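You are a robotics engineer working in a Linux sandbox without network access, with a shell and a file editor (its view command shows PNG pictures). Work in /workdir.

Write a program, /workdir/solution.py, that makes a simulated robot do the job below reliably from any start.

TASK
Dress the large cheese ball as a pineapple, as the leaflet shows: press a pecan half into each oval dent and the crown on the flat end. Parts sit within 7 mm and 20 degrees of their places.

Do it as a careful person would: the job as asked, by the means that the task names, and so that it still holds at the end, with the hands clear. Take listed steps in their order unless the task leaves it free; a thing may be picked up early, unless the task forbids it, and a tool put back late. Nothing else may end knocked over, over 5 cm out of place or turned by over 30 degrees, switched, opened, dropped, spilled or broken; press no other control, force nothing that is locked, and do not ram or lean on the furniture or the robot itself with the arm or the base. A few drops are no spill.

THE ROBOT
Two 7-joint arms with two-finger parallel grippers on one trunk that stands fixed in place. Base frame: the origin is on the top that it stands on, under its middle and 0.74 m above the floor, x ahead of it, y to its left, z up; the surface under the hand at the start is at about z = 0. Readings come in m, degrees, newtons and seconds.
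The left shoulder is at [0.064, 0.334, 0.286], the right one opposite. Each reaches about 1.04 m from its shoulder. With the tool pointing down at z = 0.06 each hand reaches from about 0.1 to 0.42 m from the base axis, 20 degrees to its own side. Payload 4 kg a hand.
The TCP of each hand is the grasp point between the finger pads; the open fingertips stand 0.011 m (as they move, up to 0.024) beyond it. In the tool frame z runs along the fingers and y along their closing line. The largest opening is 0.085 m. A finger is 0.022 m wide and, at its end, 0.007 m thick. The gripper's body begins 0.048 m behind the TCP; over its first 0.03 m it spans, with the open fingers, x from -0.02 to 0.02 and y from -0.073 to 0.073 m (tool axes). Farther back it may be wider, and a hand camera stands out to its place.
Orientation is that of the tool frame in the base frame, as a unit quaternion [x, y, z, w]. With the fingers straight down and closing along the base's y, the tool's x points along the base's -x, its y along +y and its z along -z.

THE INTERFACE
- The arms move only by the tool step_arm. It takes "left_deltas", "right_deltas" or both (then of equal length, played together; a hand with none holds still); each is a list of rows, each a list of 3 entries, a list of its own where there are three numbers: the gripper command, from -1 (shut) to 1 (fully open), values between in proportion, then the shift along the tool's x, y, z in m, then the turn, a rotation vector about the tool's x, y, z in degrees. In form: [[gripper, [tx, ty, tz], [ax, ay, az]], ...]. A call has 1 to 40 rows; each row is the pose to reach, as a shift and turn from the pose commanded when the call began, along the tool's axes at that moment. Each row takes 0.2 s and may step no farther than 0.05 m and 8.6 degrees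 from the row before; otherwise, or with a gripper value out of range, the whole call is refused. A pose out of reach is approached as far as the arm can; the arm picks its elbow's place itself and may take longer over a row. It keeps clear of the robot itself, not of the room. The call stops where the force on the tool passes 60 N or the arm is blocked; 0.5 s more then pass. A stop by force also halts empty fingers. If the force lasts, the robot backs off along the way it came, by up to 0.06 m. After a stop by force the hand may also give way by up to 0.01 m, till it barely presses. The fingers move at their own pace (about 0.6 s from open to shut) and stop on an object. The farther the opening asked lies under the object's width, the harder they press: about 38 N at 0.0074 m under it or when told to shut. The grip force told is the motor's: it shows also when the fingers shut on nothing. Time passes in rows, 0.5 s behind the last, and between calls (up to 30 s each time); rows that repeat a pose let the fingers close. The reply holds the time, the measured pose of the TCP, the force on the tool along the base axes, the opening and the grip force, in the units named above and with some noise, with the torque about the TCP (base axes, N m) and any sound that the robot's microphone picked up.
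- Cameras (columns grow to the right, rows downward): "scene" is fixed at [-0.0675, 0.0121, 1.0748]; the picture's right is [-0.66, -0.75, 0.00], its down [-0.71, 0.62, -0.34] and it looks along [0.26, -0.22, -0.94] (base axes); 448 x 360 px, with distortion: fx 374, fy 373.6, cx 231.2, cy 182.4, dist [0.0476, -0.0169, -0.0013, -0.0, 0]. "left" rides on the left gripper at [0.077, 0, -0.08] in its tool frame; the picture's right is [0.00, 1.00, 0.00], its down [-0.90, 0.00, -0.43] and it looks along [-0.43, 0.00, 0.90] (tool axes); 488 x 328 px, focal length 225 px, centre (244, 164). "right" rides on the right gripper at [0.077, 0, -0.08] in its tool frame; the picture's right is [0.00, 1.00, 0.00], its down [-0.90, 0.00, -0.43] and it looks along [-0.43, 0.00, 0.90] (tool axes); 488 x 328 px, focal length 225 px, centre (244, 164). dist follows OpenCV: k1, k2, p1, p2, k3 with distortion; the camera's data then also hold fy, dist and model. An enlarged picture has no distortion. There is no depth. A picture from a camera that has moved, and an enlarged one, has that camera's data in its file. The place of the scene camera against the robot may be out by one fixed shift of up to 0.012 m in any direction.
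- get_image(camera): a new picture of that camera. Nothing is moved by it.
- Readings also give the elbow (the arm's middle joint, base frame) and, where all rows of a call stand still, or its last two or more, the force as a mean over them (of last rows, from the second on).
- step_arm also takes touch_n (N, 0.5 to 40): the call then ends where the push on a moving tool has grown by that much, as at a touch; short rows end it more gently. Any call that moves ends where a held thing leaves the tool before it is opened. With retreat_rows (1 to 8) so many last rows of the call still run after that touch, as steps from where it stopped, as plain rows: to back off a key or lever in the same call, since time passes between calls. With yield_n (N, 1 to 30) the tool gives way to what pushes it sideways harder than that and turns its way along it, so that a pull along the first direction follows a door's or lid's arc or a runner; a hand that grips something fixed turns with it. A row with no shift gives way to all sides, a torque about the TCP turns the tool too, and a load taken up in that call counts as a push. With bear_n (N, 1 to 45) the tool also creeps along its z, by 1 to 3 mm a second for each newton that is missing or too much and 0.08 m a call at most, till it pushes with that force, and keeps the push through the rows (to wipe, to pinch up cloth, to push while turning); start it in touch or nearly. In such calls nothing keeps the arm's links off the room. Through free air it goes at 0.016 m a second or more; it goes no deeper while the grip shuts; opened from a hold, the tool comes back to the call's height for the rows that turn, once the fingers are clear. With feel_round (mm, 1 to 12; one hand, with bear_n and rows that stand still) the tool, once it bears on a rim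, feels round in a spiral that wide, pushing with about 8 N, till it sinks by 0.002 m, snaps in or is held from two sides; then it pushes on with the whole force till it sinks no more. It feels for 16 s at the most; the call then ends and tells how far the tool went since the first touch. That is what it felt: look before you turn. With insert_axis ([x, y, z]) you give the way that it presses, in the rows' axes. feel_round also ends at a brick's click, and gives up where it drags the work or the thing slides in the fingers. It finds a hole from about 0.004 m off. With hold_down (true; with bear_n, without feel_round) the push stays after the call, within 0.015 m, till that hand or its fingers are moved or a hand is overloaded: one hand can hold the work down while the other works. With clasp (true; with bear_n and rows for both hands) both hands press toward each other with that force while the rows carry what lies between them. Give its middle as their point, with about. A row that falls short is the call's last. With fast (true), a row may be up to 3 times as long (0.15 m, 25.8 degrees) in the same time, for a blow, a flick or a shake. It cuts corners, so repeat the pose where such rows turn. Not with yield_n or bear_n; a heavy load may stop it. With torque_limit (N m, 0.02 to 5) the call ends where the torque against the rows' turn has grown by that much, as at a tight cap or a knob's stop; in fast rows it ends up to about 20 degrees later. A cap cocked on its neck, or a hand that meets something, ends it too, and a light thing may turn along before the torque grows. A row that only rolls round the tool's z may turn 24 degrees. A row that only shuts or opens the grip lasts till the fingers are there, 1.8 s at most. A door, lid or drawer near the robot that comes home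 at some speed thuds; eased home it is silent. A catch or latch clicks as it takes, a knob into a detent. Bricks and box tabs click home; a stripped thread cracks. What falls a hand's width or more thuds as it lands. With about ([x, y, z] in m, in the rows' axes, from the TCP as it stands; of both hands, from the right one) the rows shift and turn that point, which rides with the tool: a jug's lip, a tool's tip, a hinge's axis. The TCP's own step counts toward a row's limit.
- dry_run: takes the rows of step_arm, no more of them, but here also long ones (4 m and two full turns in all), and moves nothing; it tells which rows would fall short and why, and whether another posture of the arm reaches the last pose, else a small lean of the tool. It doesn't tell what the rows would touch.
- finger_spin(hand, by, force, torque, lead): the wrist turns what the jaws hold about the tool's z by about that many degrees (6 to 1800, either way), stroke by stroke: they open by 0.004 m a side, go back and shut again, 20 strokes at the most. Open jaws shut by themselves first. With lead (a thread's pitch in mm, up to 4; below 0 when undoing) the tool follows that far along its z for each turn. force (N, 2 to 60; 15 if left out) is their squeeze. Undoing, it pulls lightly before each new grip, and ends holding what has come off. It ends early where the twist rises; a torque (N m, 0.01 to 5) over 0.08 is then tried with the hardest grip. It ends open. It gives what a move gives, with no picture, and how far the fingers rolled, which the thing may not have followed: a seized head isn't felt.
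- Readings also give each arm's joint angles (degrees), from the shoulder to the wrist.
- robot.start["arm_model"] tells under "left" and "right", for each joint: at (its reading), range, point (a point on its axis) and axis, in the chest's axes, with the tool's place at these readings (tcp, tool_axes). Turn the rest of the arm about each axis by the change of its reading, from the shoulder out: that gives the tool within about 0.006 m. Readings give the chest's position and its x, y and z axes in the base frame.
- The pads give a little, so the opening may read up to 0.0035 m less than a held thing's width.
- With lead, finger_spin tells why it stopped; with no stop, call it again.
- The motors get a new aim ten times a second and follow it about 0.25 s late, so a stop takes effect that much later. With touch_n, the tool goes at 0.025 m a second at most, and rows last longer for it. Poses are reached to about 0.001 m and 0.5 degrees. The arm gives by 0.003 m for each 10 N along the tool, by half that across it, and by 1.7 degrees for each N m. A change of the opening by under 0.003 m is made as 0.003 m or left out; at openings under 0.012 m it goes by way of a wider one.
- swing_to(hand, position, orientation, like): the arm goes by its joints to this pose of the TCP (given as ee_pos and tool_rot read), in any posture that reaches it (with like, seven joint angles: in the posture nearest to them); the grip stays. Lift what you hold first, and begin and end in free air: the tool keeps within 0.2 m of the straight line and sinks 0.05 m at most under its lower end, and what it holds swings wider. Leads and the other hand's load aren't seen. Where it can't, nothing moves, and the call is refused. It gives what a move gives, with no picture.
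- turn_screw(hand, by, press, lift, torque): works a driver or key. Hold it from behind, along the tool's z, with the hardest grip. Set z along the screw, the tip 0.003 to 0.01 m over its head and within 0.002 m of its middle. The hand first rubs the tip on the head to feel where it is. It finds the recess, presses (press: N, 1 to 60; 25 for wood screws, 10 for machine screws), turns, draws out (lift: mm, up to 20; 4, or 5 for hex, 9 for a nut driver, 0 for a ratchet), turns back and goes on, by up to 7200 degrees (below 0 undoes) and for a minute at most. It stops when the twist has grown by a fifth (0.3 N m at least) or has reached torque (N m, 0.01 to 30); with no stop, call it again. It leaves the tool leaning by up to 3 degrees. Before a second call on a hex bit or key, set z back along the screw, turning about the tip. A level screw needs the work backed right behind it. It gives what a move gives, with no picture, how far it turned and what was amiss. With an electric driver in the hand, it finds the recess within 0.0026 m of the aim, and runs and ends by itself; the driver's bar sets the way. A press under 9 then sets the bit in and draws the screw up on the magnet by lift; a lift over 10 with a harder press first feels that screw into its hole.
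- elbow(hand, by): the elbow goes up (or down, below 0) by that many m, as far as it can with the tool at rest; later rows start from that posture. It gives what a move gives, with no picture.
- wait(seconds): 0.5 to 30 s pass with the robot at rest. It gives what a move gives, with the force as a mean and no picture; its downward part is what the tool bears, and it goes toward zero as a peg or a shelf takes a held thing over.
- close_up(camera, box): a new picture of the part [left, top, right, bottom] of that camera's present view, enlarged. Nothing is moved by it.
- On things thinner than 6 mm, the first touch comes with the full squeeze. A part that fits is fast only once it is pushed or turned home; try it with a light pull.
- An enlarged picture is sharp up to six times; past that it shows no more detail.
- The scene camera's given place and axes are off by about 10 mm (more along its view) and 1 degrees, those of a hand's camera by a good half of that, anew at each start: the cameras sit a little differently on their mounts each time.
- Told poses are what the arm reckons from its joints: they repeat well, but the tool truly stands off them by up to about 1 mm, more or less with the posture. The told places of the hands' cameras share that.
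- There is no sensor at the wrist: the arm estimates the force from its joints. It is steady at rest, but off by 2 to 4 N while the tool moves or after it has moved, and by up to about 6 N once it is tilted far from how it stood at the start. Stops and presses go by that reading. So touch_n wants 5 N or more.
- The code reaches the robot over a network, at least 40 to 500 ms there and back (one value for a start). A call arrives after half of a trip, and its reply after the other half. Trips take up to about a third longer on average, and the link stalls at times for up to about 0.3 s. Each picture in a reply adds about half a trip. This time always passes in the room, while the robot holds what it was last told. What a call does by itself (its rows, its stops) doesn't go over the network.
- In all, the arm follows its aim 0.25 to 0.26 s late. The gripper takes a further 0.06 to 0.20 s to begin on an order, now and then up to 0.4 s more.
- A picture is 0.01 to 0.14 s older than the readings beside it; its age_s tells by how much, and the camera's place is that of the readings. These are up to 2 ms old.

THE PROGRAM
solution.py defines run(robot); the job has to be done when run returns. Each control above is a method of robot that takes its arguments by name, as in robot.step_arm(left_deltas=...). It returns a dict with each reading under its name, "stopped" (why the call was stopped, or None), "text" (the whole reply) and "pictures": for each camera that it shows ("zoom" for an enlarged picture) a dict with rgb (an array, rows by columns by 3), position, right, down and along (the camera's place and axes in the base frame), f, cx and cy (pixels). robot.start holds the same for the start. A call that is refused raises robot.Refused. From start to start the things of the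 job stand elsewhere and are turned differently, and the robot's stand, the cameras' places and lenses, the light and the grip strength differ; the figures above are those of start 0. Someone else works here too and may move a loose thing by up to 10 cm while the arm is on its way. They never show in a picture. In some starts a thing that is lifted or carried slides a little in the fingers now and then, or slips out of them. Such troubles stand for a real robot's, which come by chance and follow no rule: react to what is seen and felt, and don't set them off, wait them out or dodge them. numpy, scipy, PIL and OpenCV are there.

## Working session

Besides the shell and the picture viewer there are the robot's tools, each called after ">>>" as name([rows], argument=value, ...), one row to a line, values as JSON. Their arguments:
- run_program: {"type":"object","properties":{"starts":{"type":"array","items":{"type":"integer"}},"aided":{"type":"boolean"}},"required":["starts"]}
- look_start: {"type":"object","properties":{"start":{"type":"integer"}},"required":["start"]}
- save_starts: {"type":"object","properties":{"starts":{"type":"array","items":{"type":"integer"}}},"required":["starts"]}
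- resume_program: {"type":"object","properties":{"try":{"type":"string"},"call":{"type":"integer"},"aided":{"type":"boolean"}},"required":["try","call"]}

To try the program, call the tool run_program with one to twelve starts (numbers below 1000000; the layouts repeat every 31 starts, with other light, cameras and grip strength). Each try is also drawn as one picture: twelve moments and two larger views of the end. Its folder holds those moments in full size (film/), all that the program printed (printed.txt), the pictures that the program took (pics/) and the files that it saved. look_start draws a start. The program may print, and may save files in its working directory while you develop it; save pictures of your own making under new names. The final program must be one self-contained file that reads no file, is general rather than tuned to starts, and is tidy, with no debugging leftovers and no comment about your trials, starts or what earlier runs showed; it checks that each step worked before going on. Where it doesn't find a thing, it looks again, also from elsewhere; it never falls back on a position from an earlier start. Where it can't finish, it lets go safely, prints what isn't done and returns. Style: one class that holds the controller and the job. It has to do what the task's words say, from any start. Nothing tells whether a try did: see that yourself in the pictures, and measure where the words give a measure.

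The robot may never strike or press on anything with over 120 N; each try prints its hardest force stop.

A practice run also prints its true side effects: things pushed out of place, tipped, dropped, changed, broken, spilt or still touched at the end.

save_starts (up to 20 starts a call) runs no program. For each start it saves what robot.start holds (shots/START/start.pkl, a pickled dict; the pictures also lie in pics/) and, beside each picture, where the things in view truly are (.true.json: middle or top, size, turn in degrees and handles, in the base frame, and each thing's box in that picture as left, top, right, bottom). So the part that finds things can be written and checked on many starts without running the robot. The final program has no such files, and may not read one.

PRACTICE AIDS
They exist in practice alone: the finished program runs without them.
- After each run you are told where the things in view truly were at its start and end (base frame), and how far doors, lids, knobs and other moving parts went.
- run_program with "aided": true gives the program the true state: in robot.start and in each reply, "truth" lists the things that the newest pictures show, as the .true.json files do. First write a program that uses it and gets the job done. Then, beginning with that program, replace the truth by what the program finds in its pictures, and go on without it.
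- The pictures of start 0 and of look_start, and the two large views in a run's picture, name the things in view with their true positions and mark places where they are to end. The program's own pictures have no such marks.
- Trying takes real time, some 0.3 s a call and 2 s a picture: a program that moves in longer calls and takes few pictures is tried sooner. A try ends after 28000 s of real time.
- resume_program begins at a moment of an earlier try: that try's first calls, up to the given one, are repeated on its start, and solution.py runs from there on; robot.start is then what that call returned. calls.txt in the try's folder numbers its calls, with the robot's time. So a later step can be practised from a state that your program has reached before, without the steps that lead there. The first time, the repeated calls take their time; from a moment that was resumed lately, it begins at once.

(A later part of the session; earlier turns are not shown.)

```bash
cd /workdir && cat src/00_head.py src/05_init.py src/10_motion.py
```

```text
"""Dress the cheese ball as a pineapple: 14 pecan halves, row by row, then the crown.

Lengths are in metres. A pose is a pair (position, rotation matrix) in the base frame.
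"""
from itertools import product

import cv2
import numpy as np
from scipy.ndimage import distance_transform_edt, gaussian_filter, map_coordinates
from scipy.optimize import least_squares
from scipy.spatial.transform import Rotation

HANDS = ("left", "right")
OTHER = {"left": "right", "right": "left"}
UP = np.array([0.0, 0.0, 1.0])
DOWN = np.diag([-1.0, 1.0, -1.0])  # fingers straight down, closing along y

# The hand.
FULL_OPENING = 0.085
PALM = 0.048  # behind the TCP
CAMERA_AT = np.array([0.077, 0.0, -0.08])
CAMERA_AXES = Rotation.from_matrix(np.array([[0, 1, 0], [-0.9, 0, -0.43], [-0.43, 0, 0.9]]).T).as_matrix()
AIM_OFF_FINGERS = 11  # degrees from the tool's z to the middle of the part of the picture that the fingers leave free
HAND_SPHERES = np.array([  # x, y, z, radius in the tool frame
    [0, 0, -0.078, 0.034], [0, 0.046, -0.088, 0.025], [0, -0.046, -0.088, 0.025],
    [0, 0, -0.128, 0.041], [0, 0, -0.165, 0.040], [0, 0, -0.205, 0.040], [0, 0, -0.250, 0.042],
    [0.080, 0, -0.104, 0.026], [-0.041, 0, -0.113, 0.024],
    [0.055, 0.024, -0.164, 0.028], [0.055, -0.024, -0.164, 0.028]])

# The mast of the robot's head, as capsules: one end, other end, radius.
MAST = [((0, 0, 0), (0, 0, 0.05), 0.054), ((-0.125, 0, 0.103), (0.075, 0, 0.103), 0.031),
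        ((0, 0, 0.11), (-0.16, 0, 0.80), 0.024), ((-0.16, -0.05, 0.95), (-0.16, 0.05, 0.95), 0.16)]

# The ball in the platter's frame (x towards the flat end), in the leaflet's order.
# Each dent: x, y, z in mm, then pitch and roll of its floor in degrees.
DENTS = [(-25.6, 0, 56.6, 1.6, 0), (-67.6, 0, 54.3, -8.7, 0),
         (16.4, 0, 51.8, 12.2, 0), (-109.7, 0, 43.4, -23.0, 0),
         (-46.6, 25.8, 52.8, -3.6, -17.0), (-46.6, -25.8, 52.8, -3.6, 17.0),
         (-4.6, 25.8, 51.5, 7.1, -17.2), (-4.6, -25.8, 51.5, 7.1, 17.2),
         (-88.5, 25.7, 46.2, -15.6, -19.5), (-88.5, -25.7, 46.2, -15.6, 19.5),
         (-25.6, 48.5, 42.6, 1.9, -36.3), (-25.6, -48.5, 42.6, 1.9, 36.3),
         (-67.4, 48.6, 39.6, -9.8, -38.8), (-67.4, -48.6, 39.6, -9.8, 38.8)]
STEEP = range(10, 14)  # a pecan slides out of these dents unless it sticks
DENT_RADII = (0.0165, 0.0100)
SEAT = (60.2, 0, 26.7, 60.0, 0)  # the round mark on the flat end
BALL_TOP = (-37, 0, 56.6, 0, 0)
BALL_CENTRE = np.array([-0.032, 0.0, 0.012])
BALL_RADII = np.array([0.107, 0.068, 0.046])
PLATTER_RADII = np.array([0.18, 0.10])
PLATTER_PROFILE = (-0.02, -0.012, -0.004, 0.002, 0.003), (0.0082, 0.0105, 0.014, 0.014, 0)  # from its rim, height
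BOARD_HEIGHT = 0.008

# Solids with oval sections: both radii, then rows of height and share of the radii.
# A pecan half has x along it and z out of its grooved dome.
PECAN = ((0.0153, 0.00905),
         np.array([[-0.0045, 0.96], [-0.002, 1], [0, 1], [0.0015, 0.96], [0.003, 0.79], [0.0045, 0.5]]))
# The crown without the tips of its leaves, from the middle of the tuft by which it is held.
CROWN = ((0.019, 0.019), np.array([[-0.06, 0.72], [-0.005, 1.15], [0.026, 0.6]]))
TUFT_RADIUS = 0.027
TUFT_TOP = 0.04
# Degrees between the fingers and the crown's axis, each with its cost. At the small slants the palm touches the tuft
# and goes on pushing while the fingers open, so that they cannot tear the crown off again.
PALM_SLANTS = {0: 0, 7: 0.5, 14: 1}
PLAIN_SLANTS = {30: 1.2, 45: 1.2, 60: 1.2, 75: 2, 90: 2.4, 102: 3}
CROWN_STEPS = np.r_[0.009, 0.006, np.arange(0.004, -0.0091, -0.001)]
TIP_LIFT = 0.0032  # the fingertips stay this far above the base of a pecan that they hold
PECAN_STEPS = np.r_[0.007, 0.005, 0.0035, np.arange(0.0022, -0.004, -0.0007)]
SPLAY = 0.002  # the fingertips stand about this much wider than the opening reads
FLIP = np.diag([1.0, -1.0, -1.0])

# The leaflet leans back from its front edge, at the far side of the table.
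LEAFLET_WIDTH = 0.42
LEAFLET_LENGTH = 0.30
LEAFLET_LEAN = np.radians(28.3)
TABLE = np.array([[-0.64, -0.62], [0.19, 0.62]])  # two corners, in the leaflet's frame
FREE_ROOM = np.array([[-0.73, -0.69], [0.21, 0.95]])  # walls and furniture may stand beyond this
# Its three dark drawings of the platter: place across and up the sheet, both radii, slant in degrees.
LEAFLET_DRAWINGS = [(-0.1265, 0.0615, 0.069, 0.039, 0), (0.0255, 0.0685, 0.069, 0.029, 13),
                    (0.1515, 0.190, 0.045, 0.019, 14)]

# The map of the table.
CELL = 0.01
GRID = np.moveaxis(np.mgrid[-0.3:1.0:CELL, -1.0:1.0:CELL, 0:1], 0, -1)[:, :, 0]

# Seconds after which the robot gives up.
TIME_FOR_PECANS = 4500
TIME_FOR_CROWN = 1000

# What a pixel can show.
UNSEEN, ELSE, WOOD, WHITE, BLUE, CHEESE, NUT, GREEN = range(8)


class Setback(Exception):
    """A step could not be done as planned."""


class PineappleDresser:
    """Controls both arms and does the job."""


    def __init__(self, robot):
        self.robot = robot
        self.state = robot.start
        self.random = np.random.default_rng(1)
        self.chain = {hand: self.read_chain(hand) for hand in HANDS}
        self.aim = {hand: self.pose(hand) for hand in HANDS}
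        self.opening = {hand: FULL_OPENING for hand in HANDS}
        self.mount_error = {camera: np.zeros(6) for camera in HANDS + ("scene",)}
        self.wood = {}  # each camera's colour of the table, as its white balance
        self.calibrated = False
        self.hands = HANDS  # those whose cameras can be trusted
        self.active = "left"  # the hand that is not parked
        self.held = None  # what the active hand holds, in which grip, and how often it may still go to the ball
        self.refused = []  # postures that a swing could not pass
        self.leaflet = None  # pose of the middle of its front edge, x towards the wall
        self.platter = None  # pose of its middle on the table
        self.crown = None  # pose of the crown, unless it is held or lost
        self.pecans = []  # where loose pecans were last seen
        self.tried = []  # where a thing was to be taken or put down
        self.dropped = None  # where a thing last slipped out of the fingers
        self.ground = np.full(GRID.shape[:2], UNSEEN)  # what each cell of the table showed
        self.bare = np.zeros(GRID.shape[:2])  # how far round each cell the table is bare
        self.filled = set()  # the dents that hold a pecan
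        self.crowned = False
        self.deadline = TIME_FOR_PECANS

    # ------------------------------------------------------------------ geometry

    @staticmethod
    def turn(axes, degrees):
        return Rotation.from_euler(axes, degrees, degrees=True).as_matrix()

    @staticmethod
    def unit(v):
        return v / np.linalg.norm(v, axis=-1, keepdims=True)

    @staticmethod
    def heading(v):
        return np.degrees(np.arctan2(v[1], v[0]))

    @staticmethod
    def angle(a, b):
        """Degrees between two unit vectors."""
        return np.degrees(np.arccos(np.clip(a @ b, -1, 1)))

    @staticmethod
    def twist(a, b):
        """Degrees between two orientations."""
        return np.degrees(np.arccos(np.clip(((a * b).sum() - 1) / 2, -1, 1)))

    @staticmethod
    def to_segment(points, a, b):
        a, along = np.asarray(a, float), np.subtract(b, a)
        share = np.clip((points - a) @ along / max(along @ along, 1e-12), 0, 1)
        return np.linalg.norm(points - a - share[..., None] * along, axis=-1)

    @staticmethod
    def tip_reach(opening):
        """How far the fingertips stand beyond the TCP at this opening."""
        return 0.0238 - 0.0571 * (1 - np.sqrt(1 - ((opening / 2 - 0.0046) / 0.0571) ** 2))

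    @staticmethod
    def backed(pose, distance):
        """The pose drawn back along the fingers."""
        return pose[0] - distance * pose[1][:, 2], pose[1]

    @staticmethod
    def placed(frame, pose):
        """A pose given in this frame, in the frame's own surroundings."""
        return frame[0] + frame[1] @ pose[0], frame[1] @ pose[1]

    @staticmethod
    def reach(solid, directions):
        """How far a solid reaches from its middle along each of these directions of its own frame."""
        radii, profile = solid
        wide = np.hypot(radii[0] * directions[..., 0], radii[1] * directions[..., 1])
        return (wide[..., None] * profile[:, 1] + directions[..., 2:] * profile[:, 0]).max(-1)

    @staticmethod
    def upright(axis):
        """An orientation with its z along this axis."""
        return Rotation.align_vectors([axis], [UP])[0].as_matrix()

    def leanings(self, degrees, count=8):
        """Orientations whose z leans this far from the vertical, to all sides."""
        return [self.turn("zyz", [-side, degrees, side]) for side in np.arange(count if degrees else 1) * 360 / count]

    def on_ball(self, place):
        """The pose of a dent or of the crown's seat, with z along its outward normal."""
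        origin, axes = self.platter
        return origin + axes @ (np.array(place[:3]) / 1000), axes @ self.turn("yx", place[3:])

    # ------------------------------------------------------------------ kinematics

    def read_chain(self, hand):
        model, chest = self.robot.start["arm_model"][hand], np.array(self.robot.start["chest position"])
        axis = self.unit(np.array(model["axis"]))
        skew = np.array([np.cross(np.eye(3), a) for a in axis])
        limits = np.radians(model["range"])
        limits[1, 0], limits[2] = -0.6, (-2.1, 2.1)  # the elbow stays up and in front, where swings keep to their plan
        limits[5, 0] = 0  # the wrist bends one way only, since a swing may not pass its straight position
        return {"at": np.radians(model["at"]), "limits": limits, "axis": axis,
                "skew": skew, "skew2": skew @ skew, "point": np.array(model["point"]) + chest,
                "tcp": np.array(model["tcp"]) + chest,
                "tool": Rotation.from_matrix(np.array(model["tool_axes"]).T).as_matrix()}

    def forward(self, hand, q):
        """TCP, tool axes, joint points and joint axes for each row of joint angles."""
        chain, q = self.chain[hand], np.atleast_2d(q)
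        change = (q - chain["at"])[..., None, None]
        turns = np.eye(3) + np.sin(change) * chain["skew"] + (1 - np.cos(change)) * chain["skew2"]
        rot, shift = np.broadcast_to(np.eye(3), (len(q), 3, 3)), np.zeros((len(q), 3))
        points, axes = np.empty((len(q), 7, 3)), np.empty((len(q), 7, 3))
        for i in range(7):
            points[:, i] = rot @ chain["point"][i] + shift
            axes[:, i] = rot @ chain["axis"][i]
            rot = rot @ turns[:, i]
            shift = points[:, i] - rot @ chain["point"][i]
        return rot @ chain["tcp"] + shift, rot @ chain["tool"], points, axes

    def inverse(self, hand, pose, q, steps):
        """Damped least squares from each row of q; also tells which rows reach the pose."""
        q = np.array(q, ndmin=2)
        for _ in range(steps):
            tcp, tool, points, axes = self.forward(hand, q)
            twist = Rotation.from_matrix(pose[1] @ tool.transpose(0, 2, 1)).as_rotvec()
            error = np.c_[pose[0] - tcp, 0.3 * twist]
            if np.abs(error).max() < 1e-4:
                break
            jac = np.concatenate([np.cross(axes, tcp[:, None] - points), 0.3 * axes], 2)
            gram = jac.transpose(0, 2, 1) @ jac + 1e-4 * np.eye(6)
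            step = (jac @ np.linalg.solve(gram, error[..., None]))[..., 0]
            q += step * np.minimum(1, 0.4 / (np.abs(step).max(1) + 1e-9))[:, None]
        return q, np.linalg.norm(error, axis=1) < 1e-3

    def seeds(self, hand, pose):
        """Rough postures for a pose: the elbow swung about the shoulder-wrist line, the shoulder bent either way."""
        chain = self.chain[hand]
        shoulder, wrist = chain["point"][1], pose[0] - 0.309 * pose[1][:, 2]
        span = np.linalg.norm(wrist - shoulder)
        if not 0.22 < span < 0.733:
            return np.empty((0, 7))
        line = (wrist - shoulder) / span
        along = (0.421 ** 2 - 0.314 ** 2 + span ** 2) / (2 * span)
        side = self.unit(np.cross(line, UP + [1e-3, 0, 0]))
        swivel = np.radians(np.arange(-88, 89, 11))[:, None]
        elbow = shoulder + along * line + np.sqrt(0.421 ** 2 - along ** 2) * (
            np.cos(swivel) * np.cross(side, line) + np.sin(swivel) * side)
        upper, fore = self.unit(elbow - shoulder), self.unit(wrist - elbow)
        upper, fore = np.tile(upper, (2, 1)), np.tile(fore, (2, 1))
        fingers = np.broadcast_to(pose[1][:, 2], upper.shape)
        q = np.zeros((len(upper), 7))
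        links = (np.broadcast_to(UP, upper.shape), upper, fore, fingers)
        for k, sign in enumerate((np.repeat([[1], [-1]], len(swivel), 0), 1, 1)):
            axes = self.forward(hand, q)[3]
            q[:, 2 * k] = self.angle_about(axes[:, 2 * k + 1], sign * np.cross(links[k], links[k + 1]), axes[:, 2 * k])
            axes = self.forward(hand, q)[3]
            q[:, 2 * k + 1] = self.angle_about(links[k], links[k + 1], axes[:, 2 * k + 1])
        _, tool, _, axes = self.forward(hand, q)
        q[:, 6] = self.angle_about(tool[:, :, 0], np.broadcast_to(pose[1][:, 0], upper.shape), axes[:, 6])
        return q

    @staticmethod
    def angle_about(a, b, axis):
        """Radians that turn a onto b about the axis, row by row."""
        flat = (a * b).sum(1) - (a * axis).sum(1) * (b * axis).sum(1)
        return np.arctan2((np.cross(a, b) * axis).sum(1), flat)

    def joint_room(self, hand, q):
        """Degrees to the nearest joint limit or, roughly, to a singular posture."""
        limits, (tcp, _, points, axes) = self.chain[hand]["limits"], self.forward(hand, q)
        jac = np.concatenate([np.cross(axes, tcp[:, None] - points), 0.3 * axes], 2)
        weakest = np.sqrt(np.abs(np.linalg.eigvalsh(jac.transpose(0, 2, 1) @ jac)[:, 0]))
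        return np.minimum(np.degrees(np.minimum(q - limits[:, 0], limits[:, 1] - q)).min(-1), 400 * (weakest - 0.035))

    # ------------------------------------------------------------------ clearance

    def body(self, hand, q, opening):
        """The arm as spheres: 8 for the fingers and their load, then hand, wrist, forearm, elbow and upper arm."""
        tcp, tool, points, axes = self.forward(hand, q)
        half, tip = opening / 2, self.tip_reach(opening)
        fingers = [[0, s * y, z, r] for y, z, r in ((half + 0.002, tip - 0.011, 0.012),
                                                    (half + 0.008, tip - 0.036, 0.015),
                                                    (half + 0.018, tip - 0.062, 0.022)) for s in (1, -1)]
        load = [[0, 0, tip - 0.005, 0.005]] * 2
        if self.held and self.held["hand"] == hand and self.held["solid"] is CROWN:
            load = [[0, 0, 0, 0.035], [*(-0.045 * self.held["grip"]["pose"][1][2]), 0.02]]
        local = np.r_[fingers, load, HAND_SPHERES]
        centres = [tcp[:, None] + local[:, :3] @ tool.transpose(0, 2, 1)]
        radii = list(local[:, 3])
        for joint, inner, width, count, radius in ((5, 3, 0.018, 5, 0.044), (3, 1, 0.030, 7, 0.050)):
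< truncated lines 292-335 >
....abs(plan[..., 1]) * (plan[..., 0] > 0)
        found = [self.to_leaflet(points), np.minimum(plan - FREE_ROOM[0], FREE_ROOM[1] - plan).min(-1) - askew]
        found += [self.to_segment(points, a, b) - radius for a, b, radius in MAST]
        return np.min(found, 0)

    def to_column(self, hand, points):
        shoulder = self.chain[hand]["point"][1]
        foot = np.r_[self.chain[hand]["point"][0, :2], 0.0]
        return np.minimum(self.to_segment(points, foot, foot + 0.25 * UP) - 0.052,
                          np.linalg.norm(points - shoulder, axis=-1) - 0.072)

    def clearance(self, hand, q, opening, working=False, beside=None):
        """The least gap around the arm. Working fingers may come close to the work.

        beside is the posture of the other arm; without it only that arm's column counts.
        """
        centres, radii = self.body(hand, q, opening)
        work = self.to_low_things(centres)
        if working:
            work[:, :8] = 1.0
        gap = np.minimum(np.minimum(work, self.to_fixtures(centres)), self.to_column(OTHER[hand], centres))
        gap[:, :-7] = np.minimum(gap[:, :-7], self.to_column(hand, centres[:, :-7]))
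        folded = np.linalg.norm(centres[:, :21, None] - centres[:, None, -9:], axis=-1) - radii[-9:]
        gap[:, :21] = np.minimum(gap[:, :21], folded.min(-1))
        if beside is not None:
            others, sizes = self.body(OTHER[hand], beside, self.opening[OTHER[hand]])
            gap = np.minimum(gap, (np.linalg.norm(centres[:, :, None] - others, axis=-1) - sizes).min(-1) - 0.012)
        return (gap - radii).min(1)

    # ------------------------------------------------------------------ planning

    def joints(self, hand):
        return np.radians(self.state[hand + "_joint angles"])

    @staticmethod
    def between(start, end, step=0.04, degrees=8.0):
        """Evenly spaced poses on the straight way from start to end."""
        twist = Rotation.from_matrix(start[1].T @ end[1]).as_rotvec()
        count = int(np.ceil(max(np.linalg.norm(end[0] - start[0]) / step,
                                np.degrees(np.linalg.norm(twist)) / degrees, 1e-6)))
        return [(start[0] + share * (end[0] - start[0]), start[1] @ Rotation.from_rotvec(share * twist).as_matrix())
                for share in np.arange(1, count + 1) / count]

    def follow(self, hand, q, poses, opening, beside=None):
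        """Track straight moves through the poses from each posture; gives the least gap and joint room."""
        gap, room = np.ones(len(q)), np.full(len(q), 180.0)
        for start, end in zip(poses, poses[1:]):
            for pose in self.between(start, end, 0.035, 14.0):
                moved, reached = self.inverse(hand, pose, q, 5)
                smooth = reached & (np.abs(moved - q).max(1) < 0.6)
                q = moved
                gap = np.minimum(gap, self.clearance(hand, q, opening, True, beside))
                room = np.minimum(room, np.where(smooth, self.joint_room(hand, q), -1))
        return gap, room

    def plan(self, hand, poses, opening=None, start=None):
        """The best posture at poses[0] from which straight moves lead through the rest.

        Gives a dict with the hand, the poses, the posture and its cost, or None.
        """
        opening = self.opening[hand] if opening is None else opening
        start = self.joints(hand) if start is None else start
        seeds = self.seeds(hand, poses[0])
        if not len(seeds):
            return None
        seeds = seeds[self.joint_room(hand, seeds) > 0]
        q, reached = self.inverse(hand, poses[0], np.r_[[start], seeds], 12)
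        q = q[reached & (self.joint_room(hand, q) > 9)]
        if len(q):
            gap = self.clearance(hand, q, opening)
            q, gap = q[gap > 0.008], gap[gap > 0.008]
        if not len(q):
            return None
        later_gap, room = self.follow(hand, q, poses, opening)
        gap, room = np.minimum(gap, later_gap), np.minimum(room, self.joint_room(hand, q))
        change = np.abs(q - start) * [1, 1, 1, 1, 0.8, 0.8, 0.6]
        cost = (change.max(1) + 0.2 * change.sum(1) + 4 * (0.71 - self.forward(hand, q)[2][:, 3, 2])
                + 100 * np.maximum(0, 0.02 - gap) + 0.15 * np.maximum(0, 16 - room) + 0.7 * (q[:, 1] < 0)
                + 3 * self.refusals_near(q, 0.25))
        cost[(gap < 0.004) | (room < 5)] = np.inf
        best = cost.argmin()
        if np.isinf(cost[best]):
            return None
        return {"hand": hand, "poses": poses, "q": q[best], "cost": cost[best], "gap": gap[best]}

    def refusals_near(self, q, radians):
        return (np.abs(q[:, None] - np.reshape(self.refused, (-1, 7))).max(-1) < radians).sum(1)

    @staticmethod
    def cheapest(plans):
        return min((plan for plan in plans if plan), key=lambda plan: plan["cost"], default=None)

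    def route(self, hand, goal):
        """Joint waypoints from the present posture to the goal (RRT-connect with shortcuts), or None."""
        start, beside, opening = self.joints(hand), self.joints(OTHER[hand]), self.opening[hand]
        ends = np.array([start, goal])
        end_gaps, end_rooms = self.clearance(hand, ends, opening, beside=beside), self.joint_room(hand, ends)
        highest = max(-0.35, self.forward(hand, ends)[1][:, 2, 2].max() + 0.1)  # the fingers keep pointing down

        def free_part(a, b):
            q = np.linspace(a, b, int(np.abs(b - a).max() / 0.035) + 2)
            away = np.abs(q[:, None] - ends).max(-1)
            gap = np.minimum(0.028, (end_gaps - 0.002 + 0.05 * away).min(1))
            room = np.minimum(3, (end_rooms - 4 + 5 * away).min(1))
            blocked = np.flatnonzero((self.clearance(hand, q, opening, beside=beside) < gap)
                                     | (self.joint_room(hand, q) < room) | (self.forward(hand, q)[1][:, 2, 2] > highest)
                                     | (self.refusals_near(q, 0.12) > 0) & (away.min(1) > 0.2))
            return (b, True) if not len(blocked) else (q[max(blocked[0] - 2, 0)], False)

        if free_part(start, goal)[1]:
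            return [goal]
        limits = self.chain[hand]["limits"] + [0.2, -0.2]
        trees = [[(start, None)], [(goal, None)]]
        for attempt in range(1500):
            spread = 0.25 + attempt / 300
            target = start + self.random.uniform() * (goal - start) + self.random.normal(0, spread, 7)
            target = np.clip(target, limits[:, 0], limits[:, 1])
            for tree in trees if attempt % 2 else trees[::-1]:
                nearest = min(tree, key=lambda node: np.abs(node[0] - target).sum())
                target, joined = free_part(nearest[0], target)
                tree.append((target, nearest))
            if joined:
                break
        else:
            return None
        halves = [[], []]
        for half, tree in zip(halves, trees):
            node = tree[-1]
            while node:
                half.append(node[0])
                node = node[1]
        path = halves[0][::-1] + halves[1][1:]
        path = [a + share * (b - a) for a, b in zip(path, path[1:]) for share in (0, 1 / 3, 2 / 3)] + [goal]
        waypoints, here = [], 0
        while here < len(path) - 1:
            here = next(k for k in range(len(path) - 1, here, -1)
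                        if k == here + 1 or free_part(path[here], path[k])[1])
            waypoints.append(path[here])
        return waypoints

    def hops(self, hand, a, b):
        """Split a joint move into hops in which the tool stays near a straight line."""
        tcp = self.forward(hand, np.linspace(a, b, 12))[0]
        sag = min(tcp[0, 2], tcp[-1, 2]) - tcp[:, 2].min()
        if np.abs(b - a).max() < 1.6 and sag < 0.025 and self.to_segment(tcp, tcp[0], tcp[-1]).max() < 0.1:
            return [b]
        return self.hops(hand, a, (a + b) / 2) + self.hops(hand, (a + b) / 2, b)

    # ------------------------------------------------------------------ moving

    def pose(self, hand):
        return (np.array(self.state[hand + "_ee_pos"]),
                Rotation.from_quat(self.state[hand + "_tool_rot"]).as_matrix())

    def swing(self, hand, pose, q):
        try:
            self.state = self.robot.swing_to(hand=hand, position=pose[0].tolist(), like=np.degrees(q).tolist(),
                                             orientation=Rotation.from_matrix(pose[1]).as_quat().tolist())
        except self.robot.Refused as refusal:
            self.refused += [q, (q + self.joints(hand)) / 2]
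            raise Setback(f"swing refused: {refusal}") from refusal
        self.aim[hand] = pose
        self.check_arrival(hand, 0.004)
        if np.abs(self.joints(hand) - q).max() > 0.6:
            raise Setback(f"the {hand} arm took another posture")

    def is_holding(self, hand):
        return self.state[hand + "_grip_width"] > self.opening[hand] + 0.003 and self.state[hand + "_grip_force"] > 3

    def check_arrival(self, hand, within):
        position, axes = self.pose(hand)
        if self.held and not self.is_holding(self.held["hand"]):
            self.held, self.dropped, self.aim[hand] = None, self.pose(self.active)[0] * [1, 1, 0], (position, axes)
            self.map_ground(self.dropped, 0.2, UNSEEN)
            raise Setback("it slipped out of the fingers")
        off = np.linalg.norm(position - self.aim[hand][0])
        if self.state["stopped"] or off > within or self.twist(axes, self.aim[hand][1]) > 3.5:
            self.aim[hand] = position, axes
            raise Setback(f"the {hand} hand did not arrive: {self.state['stopped'] or 'it fell short'}")

    def go(self, plan):
        """Bring the arm to the first pose of a plan, with the other arm out of its way."""
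        hand, goal = plan["hand"], plan["q"]
        gap = self.least_gap(plan, self.joints(OTHER[hand]))
        if self.active == OTHER[hand] or gap < 0.025 and gap < self.least_gap(plan) - 0.004:
            self.park(OTHER[hand], plan)
        self.active = hand
        waypoints = self.route(hand, goal)
        if waypoints is None:
            self.park(OTHER[hand], plan)
            waypoints = self.route(hand, goal)
        self.travel(hand, waypoints, plan["poses"][0])

    def travel(self, hand, waypoints, pose):
        if waypoints is None:
            raise Setback(f"no free way for the {hand} arm")
        path = [self.joints(hand)] + waypoints
        hops = [q for a, b in zip(path, path[1:]) for q in self.hops(hand, a, b)]
        for q in hops[:-1]:
            tcp, tool = self.forward(hand, q)[:2]
            self.swing(hand, (tcp[0], tool[0]), q)
        self.swing(hand, pose, hops[-1])

    def least_gap(self, plan, beside=None):
        """The least gap all through a plan, with the other arm in the posture beside."""
        hand, q, opening = plan["hand"], plan["q"][None], self.opening[plan["hand"]]
        return min(self.clearance(hand, q, opening, True, beside)[0],
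                   self.follow(hand, q, plan["poses"], opening, beside)[0][0])

    def park(self, hand, wanted=None):
        """Fold the arm up beside its column, where it leaves room for the other arm's plan."""
        side, shoulder = (1 if hand == "left" else -1), self.chain[hand]["point"][1]
        plans = []
        for bearing, penalty in ((75, 0), (105, 0.5), (45, 1), (135, 2), (10, 3), (-25, 4)):
            outward = self.turn("z", side * bearing)
            position = shoulder + outward @ [0.28, 0, 0.07]
            plan = self.cheapest(self.plan(hand, [(position, outward @ self.turn("z", roll) @ DOWN)])
                                 for roll in (0, 90, -90, 180))
            if plan and plan["gap"] > 0.03:
                gap = self.least_gap(wanted, plan["q"]) if wanted else 1
                if gap > 0.003:
                    plans.append(dict(plan, cost=plan["cost"] + 1.5 * penalty + 1000 * max(0, 0.025 - gap)))
        for plan in sorted(plans, key=lambda plan: plan["cost"]):
            waypoints = self.route(hand, plan["q"])
            if waypoints:
                return self.travel(hand, waypoints, plan["poses"][0])
        raise Setback(f"nowhere to park the {hand} arm")

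    def glide(self, hand, *poses, opening=None, step=0.03, rest=1, within=0.003, **options):
        """Move straight through the poses, then rest for some rows; without poses only the fingers move."""
        if opening is not None:
            self.opening[hand] = opening
        start = self.aim[hand]
        path = [p for a, b in zip((start,) + poses, poses) for p in self.between(a, b, step)]
        path += [poses[-1] if poses else start] * rest
        command = 2 * self.opening[hand] / FULL_OPENING - 1
        for first in range(0, len(path), 40):
            origin, axes = self.aim[hand]
            part = path[first:first + 40]
            rows = [[command, (axes.T @ (position - origin)).tolist(),
                     Rotation.from_matrix(axes.T @ tool).as_rotvec(degrees=True).tolist()] for position, tool in part]
            try:
                self.state = self.robot.step_arm(**{hand + "_deltas": rows}, **options)
            except self.robot.Refused as refusal:
                raise Setback(f"move refused: {refusal}") from refusal
            self.aim[hand] = part[-1]
            self.check_arrival(hand, within)

    def set_opening(self, hand, opening):
        if abs(opening - self.opening[hand]) > 1e-4:
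            self.glide(hand, opening=opening, rest=4, within=0.012)
        return self.state[hand + "_grip_width"]

    def feel_to(self, hand, pose):
        """Move slowly to the pose; tells whether the hand got there without meeting anything."""
        held = self.held
        try:
            self.glide(hand, pose, touch_n=10)
        except Setback:
            if held is not self.held:
                raise
            return False
        return True

    def press(self, hand, pose, normal, heights, force, lag=0.006):
        """Step down through these heights over the pose till the push has grown by force or the hand lags behind.

        Tells whether that happened. Well above the pose it takes a clearer push, since the reading wanders.
        """
        pushes = []
        for height in heights:
            self.glide(hand, (pose[0] + height * normal, pose[1]), rest=3, within=0.012)
            pushes.append(normal @ self.state[hand + "_contact_force"])
            if (pushes[-1] - np.median(pushes[:3]) > force + 1500 * max(0, height - 0.0015)
                    or (self.pose(hand)[0] - self.aim[hand][0]) @ normal > lag):
                return True
        return False

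    def withdraw(self, hand, *poses):
        """Back away from the work through the poses, also where such a move is stopped once."""
        for pose in poses:
            try:
                self.glide(hand, pose, within=0.012)
            except Setback:
                self.glide(hand, pose, within=0.012)
```

```bash
cd /workdir && sed -n 160,215p src/10_motion.py; cat src/20_views.py
```

```text
        if self.held and self.held["hand"] == hand and self.held["solid"] is CROWN:
            load = [[0, 0, 0, 0.035], [*(-0.045 * self.held["grip"]["pose"][1][2]), 0.02]]
        local = np.r_[fingers, load, HAND_SPHERES]
        centres = [tcp[:, None] + local[:, :3] @ tool.transpose(0, 2, 1)]
        radii = list(local[:, 3])
        for joint, inner, width, count, radius in ((5, 3, 0.018, 5, 0.044), (3, 1, 0.030, 7, 0.050)):
            centres.append(points[:, joint, None] + np.array([[width], [-width]]) * axes[:, joint, None])
            share = np.arange(1, count + 1)[:, None] / (count + 1)
            centres.append(points[:, joint, None] + share * (points[:, inner] - points[:, joint])[:, None])
            radii += [radius] * (count + 2)
        return np.concatenate(centres, 1), np.array(radii)

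    def to_leaflet(self, points):
        """A lower bound of the distance to the leaflet with its stand."""
        back, across, height = np.moveaxis((points - self.leaflet[0]) @ self.leaflet[1], -1, 0)
        face = height * np.sin(LEAFLET_LEAN) - back * np.cos(LEAFLET_LEAN)
        slope = height * np.cos(LEAFLET_LEAN) + back * np.sin(LEAFLET_LEAN)
        beyond = np.where(face > 0, slope - LEAFLET_LENGTH, height - LEAFLET_LENGTH * np.cos(LEAFLET_LEAN))
        gaps = np.stack([face, beyond, np.abs(across) - LEAFLET_WIDTH / 2])
        return np.linalg.norm(np.maximum(gaps, 0), axis=0) + np.minimum(gaps.max(0), 0)

    def to_platter_rim(self, points):
        """Roughly the distance in plan to the platter's outline, negative inside."""
        local = ((points - self.platter[0]) @ self.platter[1])[..., :2]
        scale = (np.abs(local / PLATTER_RADII) ** 2.4).sum(-1) ** (1 / 2.4) + 1e-9
        return np.linalg.norm(local, axis=-1) * (1 - 1 / scale)

    def to_ball(self, points, swell=0.0):
        """Roughly the distance to the ball, made larger all round by swell."""
        radii = BALL_RADII + swell
        local = ((points - self.platter[0]) @ self.platter[1] - BALL_CENTRE) / radii
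        scale = np.linalg.norm(local, axis=-1) + 1e-9
        return scale * (scale - 1) / (np.linalg.norm(local / radii, axis=-1) + 1e-9)

    def to_low_things(self, points):
        """Distance to the table with what may lie on it, to the platter, to the dressed ball and to the crown."""
        cell = np.clip(((points - GRID[0, 0])[..., :2] / CELL).astype(int), 0, np.array(self.bare.shape) - 1)
        table = points[..., 2] - BOARD_HEIGHT * (self.bare[cell[..., 0], cell[..., 1]] < 0.03)
        platter = np.maximum(self.to_platter_rim(points), points[..., 2] - 0.016)
        return np.min([table, platter, self.to_ball(points, 0.007), self.to_crown(points)], 0)

    def to_crown(self, points):
        if self.crown is None:
            return np.ones(points.shape[:-1])
        return self.to_segment(points, self.crown[0], self.backed(self.crown, 0.04)[0]) - 0.031

    def to_fixtures(self, points):
        """Distance to the leaflet, the walls and the mast."""
        plan = ((points - self.leaflet[0]) @ self.leaflet[1])[..., :2]
        askew = 0.05 * np.abs(plan[..., 1]) * (plan[..., 0] > 0)
        found = [self.to_leaflet(points), np.minimum(plan - FREE_ROOM[0], FREE_ROOM[1] - plan).min(-1) - askew]
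        found += [self.to_segment(points, a, b) - radius for a, b, radius in MAST]
        return np.min(found, 0)

    def to_column(self, hand, points):
        shoulder = self.chain[hand]["point"][1]

    # ------------------------------------------------------------------ pictures

    def as_view(self, camera, picture):
        """A picture with its camera's data, its tints against the table's wood, and what each pixel shows."""
        log = np.log(cv2.GaussianBlur(picture["rgb"].astype(np.float32), (0, 0), 0.8) + 4)
        red, blue, light = log[..., 0] - log[..., 1], log[..., 2] - log[..., 1], log[..., 1]
        if camera not in self.wood:
            wooden = (red - blue > 0.42) & (red > 0.12) & (light > 3.3)
            self.wood[camera] = np.median(red[wooden]), np.median(blue[wooden])
        red, blue = red - self.wood[camera][0], blue - self.wood[camera][1]
        rules = {GREEN: (red < -0.34) & (blue < 0.17) | (red + 0.25 * blue < -0.21) & (blue < 0),
                 BLUE: (red < -0.33) & (blue > 0.25), NUT: red > 0.13, ELSE: light < 3.2,
                 WHITE: (red < -0.11) & (blue > 0.19), CHEESE: (red < -0.085) & (red > -0.26),
                 WOOD: (red > -0.085) & (np.abs(blue) < 0.2)}
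        kinds = np.select(list(rules.values()), list(rules), ELSE).astype(np.uint8)
        axes = Rotation.from_matrix(np.c_[picture["right"], picture["down"], picture["along"]]).as_matrix()
        return {"camera": camera, "position": np.array(picture["position"]), "axes": axes,
                "focal": np.array([picture["f"], picture.get("fy") or picture["f"]]),
                "centre": np.array([picture["cx"], picture["cy"]]) - 0.5, "lens": np.array(picture.get("dist", ())),
                "red": red, "blue": blue, "light": light, "kinds": kinds}

    def eye(self, view, error=None):
        """The pose of a view's camera, corrected for the error of its mount."""
        error = self.mount_error[view["camera"]] if error is None else error
        return view["position"] + view["axes"] @ error[:3], view["axes"] @ Rotation.from_rotvec(error[3:]).as_matrix()

    def project(self, view, points, error=None):
        position, axes = self.eye(view, error)
        local = (points - position) @ axes
        flat = np.clip(local[..., :2] / np.maximum(local[..., 2:], 1e-4), -2, 2)
        if view["lens"].any():
            squared = np.minimum((flat ** 2).sum(-1, keepdims=True), 2.0)
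            flat = flat * (1 + squared * (view["lens"][0] + squared * view["lens"][1]))
        return flat * view["focal"] + view["centre"]

    def rays(self, view, pixels):
        flat = ideal = (np.asarray(pixels, float) - view["centre"]) / view["focal"]
        for _ in range(4 if view["lens"].any() else 0):
            squared = (ideal ** 2).sum(-1, keepdims=True)
            ideal = flat / (1 + squared * (view["lens"][0] + squared * view["lens"][1]))
        return self.unit(np.concatenate([ideal, np.ones_like(ideal[..., :1])], -1) @ self.eye(view)[1].T)

    def on_level(self, view, pixels, height):
        """Where the rays through the pixels meet the level plane at this height."""
        position, rays = self.eye(view)[0], self.rays(view, pixels)
        return position + rays * (height - position[2]) / np.minimum(rays[..., 2:], -1e-3)

    def sample(self, view, image, points):
        """The image's values at the points' pixels; zero outside the picture."""
        pixels = np.rint(self.project(view, points)).astype(int)
        u, v = pixels[..., 0], pixels[..., 1]
        inside = (u >= 0) & (v >= 0) & (u < image.shape[1]) & (v < image.shape[0])
        values = image[np.where(inside, v, 0), np.where(inside, u, 0)]
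        values[~inside] = 0
        return values

    def photo(self, camera, point=None, radius=None):
        """A whole picture, or an enlarged one of what lies within radius of the point."""
        if point is None:
            return self.as_view(camera, self.robot.get_image(camera=camera)["pictures"][camera])
        first, (position, axes) = self.robot.start["pictures"][camera], self.pose(camera)
        frame = {"camera": camera, "position": position + axes @ CAMERA_AT, "axes": axes @ CAMERA_AXES,
                 "focal": first["f"], "centre": np.array([first["cx"], first["cy"]]), "lens": np.zeros(0)}
        size = np.array(first["rgb"].shape[1::-1], float)
        depth = max((point - frame["position"]) @ frame["axes"][:, 2], 0.05)
        half = size / size[1] * np.clip(first["f"] * radius / depth, size[1] / 12, size[1] / 2.2)
        middle = np.clip(self.project(frame, point), half, size - half)
        reply = self.robot.close_up(camera=camera, box=np.r_[middle - half, middle + half].tolist())
        return self.as_view(camera, reply["pictures"]["zoom"])

    def sight_gap(self, eye, points):
        """How closely the lines of sight from the eye to the points pass fixtures, ball and crown."""
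        line = points[..., None, :] + np.linspace(0.04, 1, 25)[:, None] * (eye - points)[..., None, :]
        crown = self.to_crown(line) + np.where(self.to_crown(points) < -0.01, 1, 0.008)[..., None]
        return np.min([self.to_fixtures(line), self.to_ball(line, -0.004), crown,
                       *(self.to_column(hand, line) for hand in HANDS)], 0).min(-1)

    def in_sight(self, view, points):
        """Which of the points a hand's present view shows from near enough, with nothing before them."""
        eye, other = self.eye(view)[0], OTHER[view["camera"]]
        centres, radii = self.body(other, self.joints(other), self.opening[other])
        passing = np.linalg.norm(np.cross(self.unit(points - eye)[:, None], centres[0] - eye), axis=-1)
        return ((self.sample(view, view["kinds"], points) > ELSE) & (np.linalg.norm(points - eye, axis=1) < 0.55)
                & (passing > radii).all(1) & (self.sight_gap(eye, points) > 0))

    def look_at(self, point, distance, hands, earlier=(), apart=35, turned=0, normal=UP, lean=40):
        """Aim a hand's camera at the point, from up to lean degrees off the normal; gives the hand, or None.

        The line of sight lies apart degrees from those of the earlier tool axes, and the tool is turned from them.
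        """
        base = self.upright(normal)
        aimed = DOWN @ self.turn("y", AIM_OFF_FINGERS)
        sight = self.turn("y", -AIM_OFF_FINGERS)[:, 2]
        options = []
        for tilt in np.linspace(0, lean, 3):
            for leaning in base @ np.array(self.leanings(tilt, 12)):
                eye = point + distance * leaning[:, 2]
                if self.sight_gap(eye, point) < 0.002:
                    continue
                for roll in range(0, 360, 30):
                    axes = leaning @ self.turn("z", roll) @ aimed
                    if all(self.angle(axes @ sight, other @ sight) >= apart
                           and self.twist(axes, other) >= turned for other in earlier):
                        for hand in hands:
                            effort = self.twist(axes, self.aim[hand][1]) + 60 * (hand != self.active)
                            options.append((effort + (0.5 if earlier else 2) * tilt, hand,
                                            (eye - axes @ CAMERA_AT, axes), 0.02 * tilt * (not earlier)))
        plans = []
        for _, hand, pose, penalty in sorted(options, key=lambda option: option[0]):
            plan = self.plan(hand, [pose])
            if plan and plan["gap"] > 0.015:
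                plans.append(dict(plan, cost=plan["cost"] + penalty + 1.5 * (hand != self.active)))
            if len(plans) == 12:
                break
        for plan in sorted(plans, key=lambda plan: plan["cost"])[:3]:
            try:
                self.go(plan)
                return plan["hand"]
            except Setback as setback:
                print(setback)
        return None
```

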